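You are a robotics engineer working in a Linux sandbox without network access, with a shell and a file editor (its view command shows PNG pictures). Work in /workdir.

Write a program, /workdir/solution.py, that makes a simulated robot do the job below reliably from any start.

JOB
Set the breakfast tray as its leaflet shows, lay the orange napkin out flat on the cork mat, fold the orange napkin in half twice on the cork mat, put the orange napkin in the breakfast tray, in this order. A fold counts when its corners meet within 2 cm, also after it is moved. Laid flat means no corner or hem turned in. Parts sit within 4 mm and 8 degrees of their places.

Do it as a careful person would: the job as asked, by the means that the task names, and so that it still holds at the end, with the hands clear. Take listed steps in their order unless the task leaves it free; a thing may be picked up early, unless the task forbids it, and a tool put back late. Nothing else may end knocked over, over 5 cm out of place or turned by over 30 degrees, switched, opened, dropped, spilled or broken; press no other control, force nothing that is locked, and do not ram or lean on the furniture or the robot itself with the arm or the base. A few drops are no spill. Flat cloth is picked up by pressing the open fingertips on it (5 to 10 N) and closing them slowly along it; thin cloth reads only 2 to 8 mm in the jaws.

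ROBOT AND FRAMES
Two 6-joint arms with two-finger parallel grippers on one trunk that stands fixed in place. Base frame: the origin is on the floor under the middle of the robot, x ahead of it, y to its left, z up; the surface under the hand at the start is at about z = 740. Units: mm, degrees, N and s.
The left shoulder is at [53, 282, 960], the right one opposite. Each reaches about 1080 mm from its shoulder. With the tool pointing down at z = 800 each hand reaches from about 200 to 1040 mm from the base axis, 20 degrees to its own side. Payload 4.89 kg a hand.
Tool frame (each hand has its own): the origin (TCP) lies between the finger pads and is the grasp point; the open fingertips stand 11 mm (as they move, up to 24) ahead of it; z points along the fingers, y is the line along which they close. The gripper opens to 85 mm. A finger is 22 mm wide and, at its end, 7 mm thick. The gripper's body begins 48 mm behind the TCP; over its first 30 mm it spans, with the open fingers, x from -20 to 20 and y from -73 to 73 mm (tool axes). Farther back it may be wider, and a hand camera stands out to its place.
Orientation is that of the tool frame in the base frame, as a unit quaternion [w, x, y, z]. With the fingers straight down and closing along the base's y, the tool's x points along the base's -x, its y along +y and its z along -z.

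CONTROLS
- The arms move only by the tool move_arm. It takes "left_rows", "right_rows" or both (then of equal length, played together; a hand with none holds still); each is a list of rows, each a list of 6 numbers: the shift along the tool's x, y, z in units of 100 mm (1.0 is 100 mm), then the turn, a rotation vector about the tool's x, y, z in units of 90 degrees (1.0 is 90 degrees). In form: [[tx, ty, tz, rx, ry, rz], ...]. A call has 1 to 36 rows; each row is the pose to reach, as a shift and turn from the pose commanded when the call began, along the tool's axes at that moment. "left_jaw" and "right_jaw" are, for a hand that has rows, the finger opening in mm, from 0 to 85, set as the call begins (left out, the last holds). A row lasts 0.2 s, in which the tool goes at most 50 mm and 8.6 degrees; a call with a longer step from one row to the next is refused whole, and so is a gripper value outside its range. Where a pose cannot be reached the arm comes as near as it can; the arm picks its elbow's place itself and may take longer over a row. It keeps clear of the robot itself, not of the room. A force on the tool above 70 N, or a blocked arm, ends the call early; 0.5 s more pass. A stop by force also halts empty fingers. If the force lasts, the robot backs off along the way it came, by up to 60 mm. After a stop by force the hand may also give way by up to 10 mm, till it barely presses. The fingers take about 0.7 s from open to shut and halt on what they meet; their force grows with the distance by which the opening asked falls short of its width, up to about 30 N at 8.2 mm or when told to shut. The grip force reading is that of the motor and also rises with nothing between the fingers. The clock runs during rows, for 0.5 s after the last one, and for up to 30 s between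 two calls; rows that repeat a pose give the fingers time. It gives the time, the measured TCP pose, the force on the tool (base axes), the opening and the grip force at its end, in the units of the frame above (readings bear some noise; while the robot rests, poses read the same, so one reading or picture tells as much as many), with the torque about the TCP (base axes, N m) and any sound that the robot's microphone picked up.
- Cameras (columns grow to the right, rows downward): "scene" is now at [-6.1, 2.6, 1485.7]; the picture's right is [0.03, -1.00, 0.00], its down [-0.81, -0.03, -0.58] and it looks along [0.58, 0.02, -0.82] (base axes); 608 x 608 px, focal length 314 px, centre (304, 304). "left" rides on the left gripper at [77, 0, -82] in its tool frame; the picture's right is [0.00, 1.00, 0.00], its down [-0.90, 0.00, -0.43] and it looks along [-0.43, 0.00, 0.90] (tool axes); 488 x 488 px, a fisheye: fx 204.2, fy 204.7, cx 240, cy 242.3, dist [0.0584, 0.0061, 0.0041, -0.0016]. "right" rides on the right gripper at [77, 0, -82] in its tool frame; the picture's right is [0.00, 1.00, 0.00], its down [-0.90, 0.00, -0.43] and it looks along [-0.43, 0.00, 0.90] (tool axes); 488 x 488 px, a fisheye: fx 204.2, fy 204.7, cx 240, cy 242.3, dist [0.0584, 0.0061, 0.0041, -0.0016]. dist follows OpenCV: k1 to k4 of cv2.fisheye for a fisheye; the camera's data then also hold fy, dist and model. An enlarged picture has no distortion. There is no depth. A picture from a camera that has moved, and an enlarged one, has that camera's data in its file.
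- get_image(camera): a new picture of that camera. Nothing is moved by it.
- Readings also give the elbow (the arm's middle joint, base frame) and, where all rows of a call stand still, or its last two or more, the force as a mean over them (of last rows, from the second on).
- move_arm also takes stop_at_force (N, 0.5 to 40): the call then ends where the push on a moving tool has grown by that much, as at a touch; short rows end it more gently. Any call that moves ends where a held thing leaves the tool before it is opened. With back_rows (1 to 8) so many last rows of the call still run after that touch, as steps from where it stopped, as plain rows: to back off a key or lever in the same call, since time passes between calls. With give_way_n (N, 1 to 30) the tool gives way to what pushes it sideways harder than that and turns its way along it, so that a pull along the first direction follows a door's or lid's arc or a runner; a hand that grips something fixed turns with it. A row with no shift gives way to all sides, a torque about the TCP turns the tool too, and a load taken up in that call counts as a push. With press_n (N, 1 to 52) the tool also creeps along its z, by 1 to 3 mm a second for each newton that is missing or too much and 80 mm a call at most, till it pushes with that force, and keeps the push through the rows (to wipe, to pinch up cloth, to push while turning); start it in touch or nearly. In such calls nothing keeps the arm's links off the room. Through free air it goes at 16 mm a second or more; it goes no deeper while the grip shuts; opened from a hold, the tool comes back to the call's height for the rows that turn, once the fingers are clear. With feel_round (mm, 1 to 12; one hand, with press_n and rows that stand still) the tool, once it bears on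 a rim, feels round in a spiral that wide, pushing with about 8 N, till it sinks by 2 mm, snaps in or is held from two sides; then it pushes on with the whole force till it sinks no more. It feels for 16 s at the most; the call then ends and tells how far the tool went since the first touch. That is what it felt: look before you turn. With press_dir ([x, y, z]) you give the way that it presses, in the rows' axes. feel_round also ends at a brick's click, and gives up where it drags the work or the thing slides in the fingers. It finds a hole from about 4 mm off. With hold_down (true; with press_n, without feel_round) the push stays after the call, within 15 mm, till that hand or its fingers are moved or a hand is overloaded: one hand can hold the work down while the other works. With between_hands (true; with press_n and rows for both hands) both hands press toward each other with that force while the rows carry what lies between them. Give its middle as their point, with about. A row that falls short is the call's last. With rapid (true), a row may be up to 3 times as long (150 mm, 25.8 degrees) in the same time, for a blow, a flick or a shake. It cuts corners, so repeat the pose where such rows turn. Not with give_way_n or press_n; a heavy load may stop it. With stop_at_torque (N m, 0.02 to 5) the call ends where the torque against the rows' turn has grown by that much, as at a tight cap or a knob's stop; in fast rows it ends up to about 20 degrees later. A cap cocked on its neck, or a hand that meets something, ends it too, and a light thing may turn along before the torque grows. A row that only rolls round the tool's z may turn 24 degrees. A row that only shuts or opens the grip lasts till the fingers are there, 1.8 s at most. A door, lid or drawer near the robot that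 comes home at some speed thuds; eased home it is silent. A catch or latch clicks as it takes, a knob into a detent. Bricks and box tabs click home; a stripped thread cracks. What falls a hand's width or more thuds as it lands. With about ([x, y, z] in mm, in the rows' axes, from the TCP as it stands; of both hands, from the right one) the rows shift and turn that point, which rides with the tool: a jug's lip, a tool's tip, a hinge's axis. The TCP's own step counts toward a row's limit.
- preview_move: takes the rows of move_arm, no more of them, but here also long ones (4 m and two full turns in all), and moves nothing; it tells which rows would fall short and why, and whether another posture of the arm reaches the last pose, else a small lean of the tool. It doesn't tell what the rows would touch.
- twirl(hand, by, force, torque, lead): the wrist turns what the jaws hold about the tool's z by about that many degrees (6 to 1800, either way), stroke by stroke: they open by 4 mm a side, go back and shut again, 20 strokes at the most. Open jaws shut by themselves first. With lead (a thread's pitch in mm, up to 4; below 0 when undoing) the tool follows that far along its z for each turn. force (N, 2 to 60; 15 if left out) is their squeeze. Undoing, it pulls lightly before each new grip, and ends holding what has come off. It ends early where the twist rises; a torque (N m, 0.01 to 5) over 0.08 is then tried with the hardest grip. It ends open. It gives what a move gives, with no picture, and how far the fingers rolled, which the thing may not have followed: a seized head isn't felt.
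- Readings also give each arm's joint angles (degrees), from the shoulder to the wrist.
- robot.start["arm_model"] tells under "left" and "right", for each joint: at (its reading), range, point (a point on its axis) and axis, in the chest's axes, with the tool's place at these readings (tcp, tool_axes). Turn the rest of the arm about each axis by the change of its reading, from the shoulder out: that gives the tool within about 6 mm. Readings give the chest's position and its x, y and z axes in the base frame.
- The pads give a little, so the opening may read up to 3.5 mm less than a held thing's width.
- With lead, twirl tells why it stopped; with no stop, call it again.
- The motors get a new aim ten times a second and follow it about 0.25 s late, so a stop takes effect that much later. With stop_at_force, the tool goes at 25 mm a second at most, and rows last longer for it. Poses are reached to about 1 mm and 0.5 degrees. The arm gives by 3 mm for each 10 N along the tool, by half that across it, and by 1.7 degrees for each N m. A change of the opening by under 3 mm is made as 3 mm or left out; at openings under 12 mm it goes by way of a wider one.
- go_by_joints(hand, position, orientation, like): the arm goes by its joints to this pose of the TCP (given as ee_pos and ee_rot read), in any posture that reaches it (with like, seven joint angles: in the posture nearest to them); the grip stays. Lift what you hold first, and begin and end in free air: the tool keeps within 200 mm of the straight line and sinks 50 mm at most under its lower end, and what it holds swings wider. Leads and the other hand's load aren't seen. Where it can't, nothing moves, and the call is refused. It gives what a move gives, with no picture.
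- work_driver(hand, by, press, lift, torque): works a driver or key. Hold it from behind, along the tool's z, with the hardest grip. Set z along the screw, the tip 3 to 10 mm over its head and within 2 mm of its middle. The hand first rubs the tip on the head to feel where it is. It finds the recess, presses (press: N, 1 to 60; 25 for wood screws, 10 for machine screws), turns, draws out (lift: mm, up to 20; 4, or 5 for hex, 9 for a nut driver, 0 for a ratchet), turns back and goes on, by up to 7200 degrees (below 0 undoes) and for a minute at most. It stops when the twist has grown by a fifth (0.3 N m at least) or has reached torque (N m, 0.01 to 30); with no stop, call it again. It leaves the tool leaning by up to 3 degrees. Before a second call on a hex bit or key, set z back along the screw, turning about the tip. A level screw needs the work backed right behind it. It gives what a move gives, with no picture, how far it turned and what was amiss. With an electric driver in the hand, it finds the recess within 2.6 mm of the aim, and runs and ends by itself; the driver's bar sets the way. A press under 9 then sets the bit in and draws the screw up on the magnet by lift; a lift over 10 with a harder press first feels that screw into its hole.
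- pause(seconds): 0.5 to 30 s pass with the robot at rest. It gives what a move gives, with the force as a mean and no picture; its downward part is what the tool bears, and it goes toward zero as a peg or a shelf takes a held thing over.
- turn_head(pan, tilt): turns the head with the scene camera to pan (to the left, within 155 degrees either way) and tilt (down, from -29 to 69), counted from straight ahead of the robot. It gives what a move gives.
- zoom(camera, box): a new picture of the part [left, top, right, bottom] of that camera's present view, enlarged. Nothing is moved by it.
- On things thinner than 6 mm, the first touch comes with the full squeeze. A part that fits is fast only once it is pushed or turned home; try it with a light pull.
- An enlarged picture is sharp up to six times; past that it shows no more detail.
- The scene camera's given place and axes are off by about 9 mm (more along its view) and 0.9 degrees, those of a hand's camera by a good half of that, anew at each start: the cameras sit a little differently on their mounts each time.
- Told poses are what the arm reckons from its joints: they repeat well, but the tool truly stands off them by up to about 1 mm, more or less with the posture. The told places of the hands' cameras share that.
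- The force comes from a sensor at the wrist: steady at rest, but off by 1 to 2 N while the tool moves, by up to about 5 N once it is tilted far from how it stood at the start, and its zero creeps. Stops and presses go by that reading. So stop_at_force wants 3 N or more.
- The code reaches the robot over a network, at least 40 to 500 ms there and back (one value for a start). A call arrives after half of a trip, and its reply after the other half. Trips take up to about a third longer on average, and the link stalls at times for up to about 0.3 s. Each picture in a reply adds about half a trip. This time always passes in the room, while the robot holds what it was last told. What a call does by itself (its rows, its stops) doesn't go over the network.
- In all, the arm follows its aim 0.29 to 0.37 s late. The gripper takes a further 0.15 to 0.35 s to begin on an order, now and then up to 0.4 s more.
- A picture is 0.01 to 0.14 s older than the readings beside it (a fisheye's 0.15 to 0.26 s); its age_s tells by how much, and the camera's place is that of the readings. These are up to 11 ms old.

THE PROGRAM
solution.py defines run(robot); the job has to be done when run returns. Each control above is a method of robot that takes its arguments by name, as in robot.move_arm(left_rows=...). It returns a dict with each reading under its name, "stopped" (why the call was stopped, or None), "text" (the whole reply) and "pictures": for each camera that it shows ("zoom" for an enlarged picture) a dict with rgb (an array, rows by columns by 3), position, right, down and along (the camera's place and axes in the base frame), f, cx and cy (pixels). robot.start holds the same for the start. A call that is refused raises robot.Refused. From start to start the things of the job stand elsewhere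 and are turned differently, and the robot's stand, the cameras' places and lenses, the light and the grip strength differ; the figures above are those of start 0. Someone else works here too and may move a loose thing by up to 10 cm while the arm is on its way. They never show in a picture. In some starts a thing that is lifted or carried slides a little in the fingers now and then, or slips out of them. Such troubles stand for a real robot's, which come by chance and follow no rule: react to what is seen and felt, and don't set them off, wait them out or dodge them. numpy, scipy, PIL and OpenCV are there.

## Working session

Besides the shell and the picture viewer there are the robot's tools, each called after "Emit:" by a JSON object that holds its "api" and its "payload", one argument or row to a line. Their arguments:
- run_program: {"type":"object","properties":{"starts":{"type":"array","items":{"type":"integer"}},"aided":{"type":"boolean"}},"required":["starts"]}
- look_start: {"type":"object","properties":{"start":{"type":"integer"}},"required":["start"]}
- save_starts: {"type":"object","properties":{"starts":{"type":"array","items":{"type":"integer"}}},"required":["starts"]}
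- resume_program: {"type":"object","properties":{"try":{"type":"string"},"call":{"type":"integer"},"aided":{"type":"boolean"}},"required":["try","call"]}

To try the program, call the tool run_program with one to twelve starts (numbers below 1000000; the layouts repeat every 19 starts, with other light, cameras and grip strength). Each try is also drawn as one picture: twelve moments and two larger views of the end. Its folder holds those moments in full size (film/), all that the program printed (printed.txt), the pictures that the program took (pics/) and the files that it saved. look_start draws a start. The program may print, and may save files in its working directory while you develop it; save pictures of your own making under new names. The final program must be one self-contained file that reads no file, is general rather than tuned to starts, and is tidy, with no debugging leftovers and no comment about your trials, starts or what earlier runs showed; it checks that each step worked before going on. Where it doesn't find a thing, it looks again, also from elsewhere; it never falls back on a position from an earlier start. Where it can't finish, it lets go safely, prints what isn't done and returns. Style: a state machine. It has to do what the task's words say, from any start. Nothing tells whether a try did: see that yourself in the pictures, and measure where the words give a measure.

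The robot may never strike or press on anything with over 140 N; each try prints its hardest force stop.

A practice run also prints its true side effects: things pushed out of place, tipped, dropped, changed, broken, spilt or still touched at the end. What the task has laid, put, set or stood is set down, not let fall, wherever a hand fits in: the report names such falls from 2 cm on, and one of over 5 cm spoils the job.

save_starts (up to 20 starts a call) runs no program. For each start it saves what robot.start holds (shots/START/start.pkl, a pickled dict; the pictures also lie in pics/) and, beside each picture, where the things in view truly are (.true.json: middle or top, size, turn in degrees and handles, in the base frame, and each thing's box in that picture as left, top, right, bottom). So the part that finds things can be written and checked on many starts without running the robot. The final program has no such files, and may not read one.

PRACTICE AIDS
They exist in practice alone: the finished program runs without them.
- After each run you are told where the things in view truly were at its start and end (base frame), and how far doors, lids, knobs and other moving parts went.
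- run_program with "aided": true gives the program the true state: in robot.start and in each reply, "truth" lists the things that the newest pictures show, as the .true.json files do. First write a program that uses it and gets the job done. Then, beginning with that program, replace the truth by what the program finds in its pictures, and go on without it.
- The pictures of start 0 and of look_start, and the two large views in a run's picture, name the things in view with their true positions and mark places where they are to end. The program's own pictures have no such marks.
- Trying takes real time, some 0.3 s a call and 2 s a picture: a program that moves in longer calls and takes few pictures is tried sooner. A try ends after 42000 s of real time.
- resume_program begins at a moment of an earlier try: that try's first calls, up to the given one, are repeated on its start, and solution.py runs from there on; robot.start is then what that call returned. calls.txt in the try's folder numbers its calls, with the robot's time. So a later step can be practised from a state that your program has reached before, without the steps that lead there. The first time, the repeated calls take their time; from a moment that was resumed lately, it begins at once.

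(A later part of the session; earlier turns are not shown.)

View /workdir/pics/m.png

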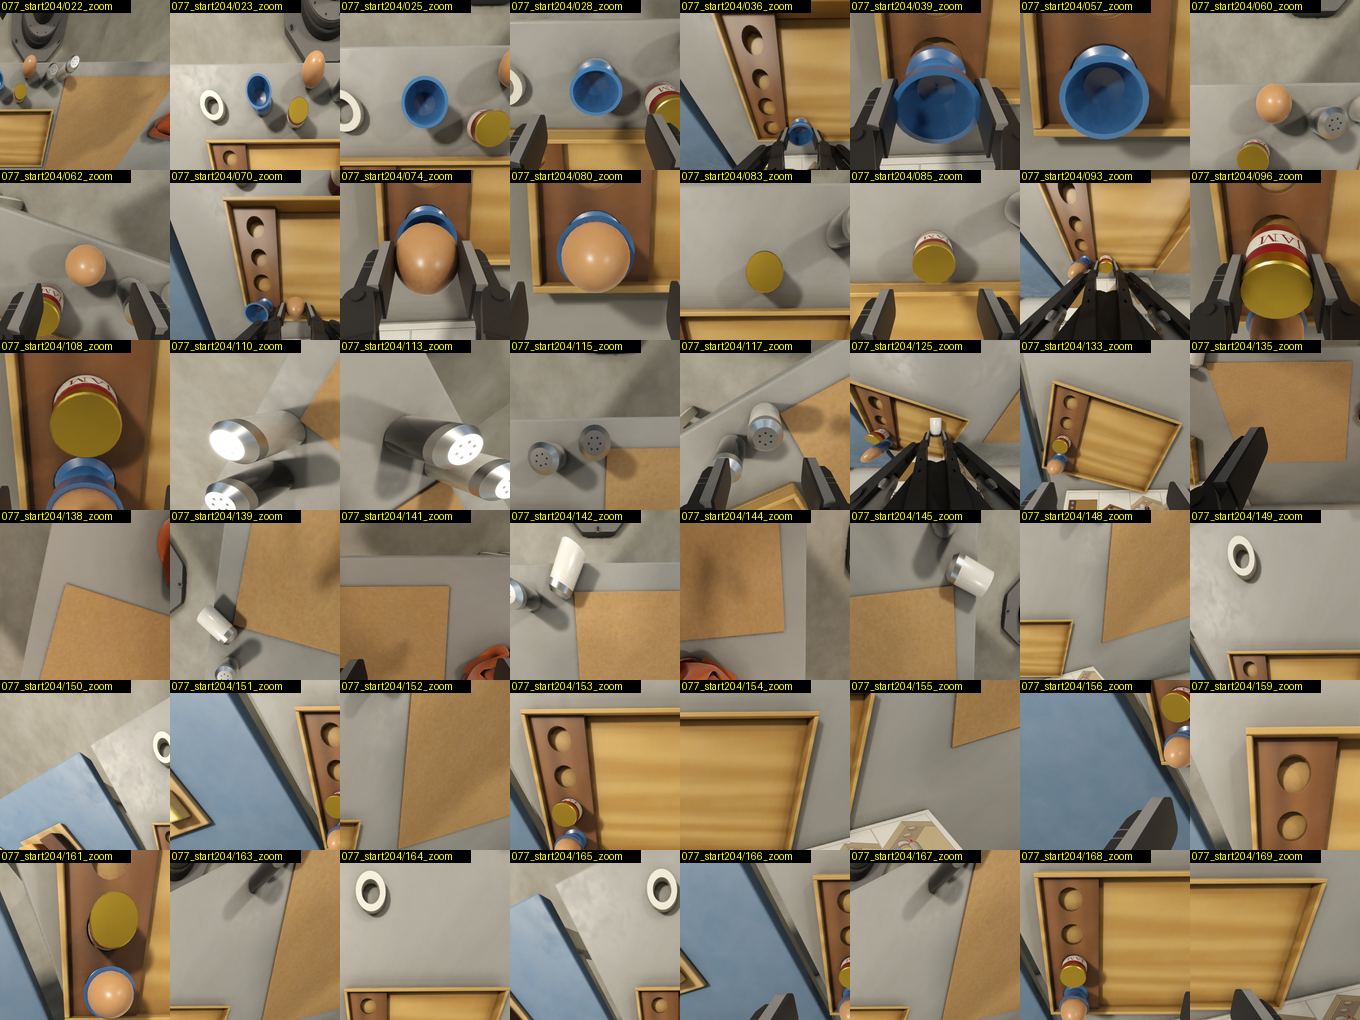

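```bash
cd /workdir; wc -l dev/p*.py solution.py; cat dev/p1_base.py
```

```text
   181 dev/p1_base.py
   141 dev/p2_see.py
   229 dev/p3_parts.py
   140 dev/p4_cloth.py
   214 dev/p5_body.py
   442 dev/p6_tray.py
   627 dev/p7_napkin.py
    11 dev/p9_main.py
  1985 solution.py
  3970 total
"""Sets the breakfast tray, then spreads, folds and serves the napkin.

Lengths are in mm, angles in degrees, and places in the robot's base frame.
"""
import itertools
from collections import Counter, namedtuple

import cv2
import numpy as np
from scipy.optimize import least_squares
from scipy.spatial.transform import Rotation

UP = np.array([0.0, 0.0, 1.0])
SIDE = {"left": 1, "right": -1}
OTHER = {"left": "right", "right": "left"}

TABLE_Z = 740.0
MAT_SIZE = (380.0, 380.0, 3.0)
TRAY_SIZE = (240.0, 330.0, 24.0)
MAT_Z = TABLE_Z + MAT_SIZE[2]
TRAY_FLOOR_Z = TABLE_Z + 6.0
TRAY_RIM_Z = TABLE_Z + TRAY_SIZE[2]
TABLE_FRONT = -225.0  # ahead of the mat's middle

Pose = namedtuple("Pose", "p R")
# tip: where the fingertips are; slant: how far the fingers point to the left of the heading `yaw`.
Hold = namedtuple("Hold", "tip yaw slant", defaults=(0.0,))


# ---------------------------------------------------------------- geometry

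def vec(*values):
    return np.array(values, float)


def norm(v):
    return np.linalg.norm(v, axis=-1)


def unit(v):
    return v / np.maximum(norm(v), 1e-9)[..., None]


def at_height(p, z):
    return vec(p[0], p[1], z)


def level(v):
    return at_height(v, 0.0)


def heading(angle):
    a = np.radians(angle)
    return np.stack([np.cos(a), np.sin(a), np.zeros_like(a)], -1)


def bearing(v):
    return np.degrees(np.arctan2(v[..., 1], v[..., 0]))


def wrap(angle, period=360.0):
    return (angle + period / 2) % period - period / 2


def spin(axis, angle):
    return Rotation.from_rotvec(unit(axis) * np.radians(angle)).as_matrix()


def tool_down(yaw, tilt=0.0):
    """Fingers down, or tilted toward the heading `yaw`; they close across it, with the camera behind."""
    return Rotation.from_euler("ZY", (yaw, 180.0 - tilt), degrees=True).as_matrix()


def circle(centre, radius, count=24):
    return centre + radius * heading(np.arange(count) * 360.0 / count)


class Slab:
    """A box that lies on the table; `ahead` and `left` are its own axes."""

    def __init__(self, size, x, y, yaw):
        self.size, self.place, self.yaw = size, vec(x, y, yaw), yaw
        self.centre = vec(x, y, TABLE_Z)
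        self.ahead, self.left = heading(yaw), heading(yaw + 90.0)

    def point(self, ahead, left, z=TABLE_Z):
        return at_height(self.centre + ahead * self.ahead + left * self.left, z)

    def local(self, points):
        return (points - self.centre) @ np.column_stack([self.ahead, self.left])

    def outside_by(self, points):
        return (np.abs(self.local(points)) - vec(*self.size[:2]) / 2).max(-1)

    def vertices(self):
        a, b, h = self.size
        return np.array([self.point(i * a / 2, j * b / 2, TABLE_Z + k * h)
                         for i in (-1, 1) for j in (-1, 1) for k in (0, 1)])


# ----------------------------------------------------------------- cameras

class View:
    """A picture with its camera; `error` (shift, turn) corrects the camera's told place."""

    def __init__(self, picture, error=(0.0,) * 6):
        self.picture, self.rgb = picture, picture["rgb"]
        told = np.column_stack([picture["right"], picture["down"], picture["along"]])
        self.position = picture["position"] + told @ error[:3]
        self.axes = told @ Rotation.from_rotvec(np.radians(error[3:])).as_matrix()
        self.focal = vec(picture["f"], picture.get("fy", picture["f"]))
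        self.middle = vec(picture["cx"], picture["cy"])
        self.dist = picture.get("dist")

    def _bent(self, angle):
        return angle * np.polyval(np.r_[self.dist[::-1], 1.0], angle ** 2)

    def project(self, points):
        q = (points - self.position) @ self.axes
        if self.dist is None:
            return self.middle + self.focal * q[..., :2] / np.maximum(q[..., 2:], 1.0)
        angle = np.arctan2(norm(q[..., :2]), q[..., 2])
        return self.middle + self.focal * unit(q[..., :2]) * self._bent(angle)[..., None]

    def slopes(self, pixels):
        q = (pixels - self.middle) / self.focal
        if self.dist is None:
            return q
        angles = np.linspace(0.0, 1.5, 300)
        return unit(q) * np.tan(np.interp(norm(q), self._bent(angles), angles))[..., None]

    def on_plane(self, pixels, z):
        rays = self.slopes(pixels) @ self.axes[:, :2].T + self.axes[:, 2]
        return self.position + rays * ((z - self.position[2]) / rays[..., 2:])

    def pixels_per_mm(self, z):
        """The scale, in the picture's middle, of things at this height."""
        return self.focal[0] * self.axes[2, 2] / (z - self.position[2])

    def holds(self, pixels, margin=2):
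        return np.all((pixels >= margin) & (pixels < len(self.rgb) - margin), -1)

    def shows(self, points, margin=2):
        return self.holds(self.project(points), margin)

    def sample(self, image, points):
        return sample(image, self.project(points))

    def zoom_box(self, points):
        """The square of this view whose enlargement frames the points most tightly."""
        size = len(self.rgb)
        wanted = self.slopes(np.clip(self.project(points), 1, size - 1))
        centres = np.arange(8, size, 6)
        x, y, half = (g.ravel() for g in np.meshgrid(centres, centres, np.arange(20, size // 2, 5)))
        fits = (np.minimum(x, y) >= half) & (np.maximum(x, y) + half <= size)
        boxes = np.column_stack([x - half, y - half, x + half, y + half])[fits]
        corners = self.slopes(boxes[:, [[0, 1], [2, 1], [0, 3], [2, 3]]])
        low, high = corners.min(1), corners.max(1)
        centre, span = (low + high) / 2, (high - low).max(1) / 2
        needed = np.maximum(wanted.max(0) - centre, centre - wanted.min(0)).max(1)
        return boxes[np.argmin(span + 20 * np.maximum(needed - span, 0))].tolist()


def sample(image, pixels):
    grid = np.float32(pixels if pixels.ndim == 3 else pixels[None])
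    values = cv2.remap(image, grid[..., 0], grid[..., 1], cv2.INTER_LINEAR)
    return values if pixels.ndim == 3 else values[0]


class Plan:
    """A square grid on a level plane, to look at a picture from straight above."""

    def __init__(self, centre, half, step=1.0):
        self.origin, self.step = centre - vec(half, half, 0), step
        cells = np.arange(int(2 * half / step) + 1)
        self.points = self.point(np.stack(np.meshgrid(cells, cells), -1))

    def point(self, cells):
        return self.origin + self.step * (np.asarray(cells, float) @ np.eye(2, 3))
```

```bash
cd /workdir; cat dev/p5_body.py dev/p9_main.py
```

```text
# ------------------------------------------------------------------- robot

ROW_SECONDS = 0.2
ROW_TURN = 8.0
CALL_ROWS = 36
TRAVEL_SPEED = 230.0
JOINT_RANGE = vec((-165, 165), (-90, 107), (16, 152), (-60, 268), (25, 155), (-170, 170))


def shoulder(hand):
    return vec(60.0, 420.0 * SIDE[hand], 960.0)


def tip_length(opening):
    """How far the fingertips stand ahead of the TCP."""
    return np.sqrt(57.15 ** 2 - (opening / 2 - 5.8) ** 2) - 32.8


def wrist_of(hand, pose):
    """The heading of the arm's plane, the last link's direction, and the joint where that link begins."""
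    offset, knuckle, tool = 134.0, 100.0, 242.0
    wrist = pose.p - tool * pose.R[:, 2] - shoulder(hand)
    swing = bearing(wrist) + SIDE[hand] * np.degrees(np.arcsin(offset / max(norm(wrist[:2]), offset)))
    link = unit(np.cross(pose.R[:, 2], heading(swing + 90.0)))
    return swing, link, wrist - knuckle * link


def joint_angles(hand, pose):
    """The arm's angles for a pose with the elbow up, or None beyond its reach."""
    upper, fore = 425.0, 392.0
    x, z = pose.R[:, 0], pose.R[:, 2]
    swing, link, joint = wrist_of(hand, pose)
    out, hinge = heading(swing), heading(swing + 90.0)
    bend = ((joint @ out) ** 2 + joint[2] ** 2 - upper ** 2 - fore ** 2) / (2 * upper * fore)
    if abs(bend) > 1:
        return None
    elbow = np.arccos(bend)
    lift = np.arctan2(joint @ out, joint[2]) - np.arctan2(fore * np.sin(elbow), upper + fore * bend)
    pitch = lift + elbow + np.arctan2(link[2], link @ out)
    roll = SIDE[hand] * np.arctan2(np.cross(link, x) @ z, -link @ x)
    return np.r_[-SIDE[hand] * swing, np.degrees([lift, elbow, pitch, np.arccos(z @ hinge), roll])]


def reaches(hand, pose):
    angles = joint_angles(hand, pose)
    return angles is not None and bool(np.all((angles > JOINT_RANGE[:, 0]) & (angles < JOINT_RANGE[:, 1])))


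def clear_of_trunk(hand, pose):
    """Whether the wrist keeps off the robot's chest and shoulders, and its first joint off the waist."""
    wrist = level(pose.p - 242.0 * pose.R[:, 2])
    ahead, _, higher = np.maximum(shoulder(hand) + wrist_of(hand, pose)[2] - vec(161, 0, 800), 0)
    return (wrist[0] > 197 and all(norm(wrist - vec(53, 282 * side, 0)) > 225 for side in SIDE.values())
            and np.hypot(ahead, higher) > 66)


def within_reach(hand, pose):
    """The pose, shifted toward a comfortable distance from the shoulder as far as needed."""
    easy = at_height(shoulder(hand) + 550 * unit(level(pose.p - shoulder(hand))), pose.p[2])
    shifted = (Pose(pose.p + share * (easy - pose.p), pose.R) for share in np.linspace(0, 1, 60))
    return next((option for option in shifted if reaches(hand, option)), pose)


def strain(hand, tip):
    """How far a place for the fingertips lies outside the hand's easy reach."""
    arm = tip + 250 * UP - shoulder(hand)
    return max(0.0, norm(arm) - 860, 340 - norm(level(arm)))


def leaning(hand, hold, opening=0.0, level_tips=False):
    """The most upright pose that brings the fingertips to `hold`."""
    outward = bearing(hold.tip - shoulder(hand))
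    yaw = np.clip(hold.yaw, *(outward + 10 * SIDE[hand] + vec(-158, 158)))
    if level_tips:
        outward += wrap(yaw - outward, 180.0)
    wanted = spin(heading(yaw), hold.slant) @ tool_down(yaw)
    leans = range(0, 76, 2) if norm(level(hold.tip - shoulder(hand))) > 550 else sorted(range(-34, 76, 2), key=abs)
    turns = (spin(heading(outward - 90), lean) @ wanted for lean in leans)
    poses = [Pose(hold.tip - tip_length(opening) * R[:, 2], R) for R in turns]
    return next((pose for pose in poses if reaches(hand, pose)), None) or within_reach(hand, poses[21])


def above(pose, height):
    return Pose(pose.p + height * UP, pose.R)


def between(a, b, share):
    turn = Rotation.from_matrix(a.R.T @ b.R).as_rotvec()
    return Pose(a.p + share * (b.p - a.p), a.R @ Rotation.from_rotvec(share * turn).as_matrix())


def turn_between(a, b):
    return np.degrees(Rotation.from_matrix(a.R.T @ b.R).magnitude())


def yaw_of(pose):
    return bearing(pose.R[:, 1]) - 90.0


class Body:
    """The robot's arms and cameras, in base-frame poses."""

    def __init__(self, robot):
        self.robot, self.readings = robot, robot.start
        self.errors = {camera: np.zeros(6) for camera in ("scene", *SIDE)}
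        self.full_views, self.casts = {}, {}

    def pose(self, hand):
        w, x, y, z = self.readings[hand + "_ee_rot"]
        return Pose(vec(*self.readings[hand + "_ee_pos"]), Rotation.from_quat([x, y, z, w]).as_matrix())

    def opening(self, hand):
        return self.readings[hand + "_opening"]

    def force(self, hand):
        return vec(*self.readings[hand + "_ft_force"])

    def felt_slip(self):
        return "left the tool" in (self.readings["stopped"] or "")

    def fingertips(self, hand):
        pose = self.pose(hand)
        return pose.p + tip_length(self.opening(hand)) * pose.R[:, 2]

    def shifted(self, hand, shift):
        pose = self.pose(hand)
        return Pose(pose.p + shift, pose.R)

    def raised(self, hand, z):
        return within_reach(hand, self.shifted(hand, max(z - self.pose(hand).p[2], 0) * UP))

    def _call(self, rows, jaws, **options):
        for hand in rows:
            options[hand + "_rows"] = np.asarray(rows[hand]).tolist()
            if jaws is not None:
                options[hand + "_jaw"] = float(jaws)
        self.readings = self.robot.move_arm(**options)
        return self.readings["stopped"] is None

    def nudge(self, shifts, rows=1, jaws=None, **options):
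        """Shifts hands by {hand: vector} from where they were last told to be."""
        ends = {hand: np.r_[shift @ self.pose(hand).R / 100, 0, 0, 0] for hand, shift in shifts.items()}
        return self._call({hand: np.linspace(0, end, rows + 1)[1:] for hand, end in ends.items()}, jaws, **options)

    def stay(self, hands, rows=1, jaws=None, **options):
        return self.nudge(dict.fromkeys(hands, np.zeros(3)), rows, jaws, **options)

    def move(self, paths, speed=TRAVEL_SPEED, jaws=None, settle=0, **options):
        """Takes hands through {hand: [poses]} in step with each other; tells whether they arrived."""
        steps = [{hand: self.pose(hand) for hand in paths}]
        for k in range(max(map(len, paths.values()))):
            legs = {hand: (steps[-1][hand], path[min(k, len(path) - 1)]) for hand, path in paths.items()}
            count = max(max(norm(b.p - a.p) / (speed * ROW_SECONDS), turn_between(a, b) / ROW_TURN)
                        for a, b in legs.values())
            steps += [{hand: between(*leg, share) for hand, leg in legs.items()}
                      for share in np.linspace(0, 1, int(count) + 2)[1:]]
        steps = steps[1:] + steps[-1:] * settle
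        while steps:
            rows = {hand: self._rows(hand, [step[hand] for step in steps[:CALL_ROWS]]) for hand in paths}
            count = min(map(len, rows.values()))
            if not self._call({hand: rows[hand][:count] for hand in paths}, jaws, **options):
                return False
            if any(norm(self.pose(hand).p - aim.p) > 12 for hand, aim in steps[count - 1].items()):
                return False
            steps, jaws = steps[count - 1:] if count < len(steps) else [], None
        return True

    def _rows(self, hand, poses):
        """The poses as rows, up to where their turn nears half a revolution."""
        now = self.pose(hand)
        rows = (np.r_[(pose.p - now.p) @ now.R / 100, Rotation.from_matrix(now.R.T @ pose.R).as_rotvec() * 2 / np.pi]
                for pose in poses)
        return list(itertools.takewhile(lambda row: norm(row[3:]) < 1.9, rows))

    def route(self, hand, goal, height):
        """A way to `goal` that stays above `height` and turns the wrist through its middle."""
        start = self.raised(hand, height)
        over = within_reach(hand, Pose(at_height(goal.p, max(height, goal.p[2])), goal.R))
        middle = (start.p + over.p) / 2
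        outward = bearing(middle - shoulder(hand)) + 12 * SIDE[hand]
        yaws = [wrap(yaw_of(pose) - outward) for pose in (start, over)]
        halfway = (Pose(middle, tool_down(outward + np.mean(yaws))) if abs(yaws[0] - yaws[1]) > 150
                   else between(start, over, 0.5))
        return [start, within_reach(hand, halfway), over, goal]

    def travel(self, goals, height, **options):
        return self.move({hand: self.route(hand, goal, height) for hand, goal in goals.items()}, **options)

    def _view(self, camera, picture):
        return View({**picture, "rgb": picture["rgb"] / self.casts[camera]}, self.errors[camera])

    def look(self, camera):
        picture = self.robot.get_image(camera=camera)["pictures"][camera]
        self.full_views[camera] = picture, self.pose(camera) if camera in SIDE else None
        self.casts[camera] = colour_cast(cv2.blur(picture["rgb"], (3, 3)), (0.3, 0.22, 0.22))
        return self._view(camera, picture)

    def zoom(self, camera, points):
        """An enlarged view that frames the points."""
        if camera not in self.full_views:
            self.look(camera)
        picture, then = self.full_views[camera]
        if then is not None:
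            now = self.pose(camera)
            points = then.p + (points - now.p) @ now.R @ then.R.T
        box = View(picture, self.errors[camera]).zoom_box(points)
        return self._view(camera, self.robot.zoom(camera=camera, box=box)["pictures"]["zoom"])


def camera_over(hand, point, yaw):
    """The pose, at the point's height, that puts the hand's camera straight above the point."""
    return within_reach(hand, Pose(point + 77.0 * heading(yaw), tool_down(yaw)))




def run(robot):
    job = NapkinServing(Body(robot))
    state = job.find_mat
    try:
        while state:
            state = state()
    except (Stuck, robot.Refused) as trouble:
        print(f"Stopped: {trouble}. Not done: {', '.join(STEPS[job.steps_done:])}.")
    job.stand_clear()
```

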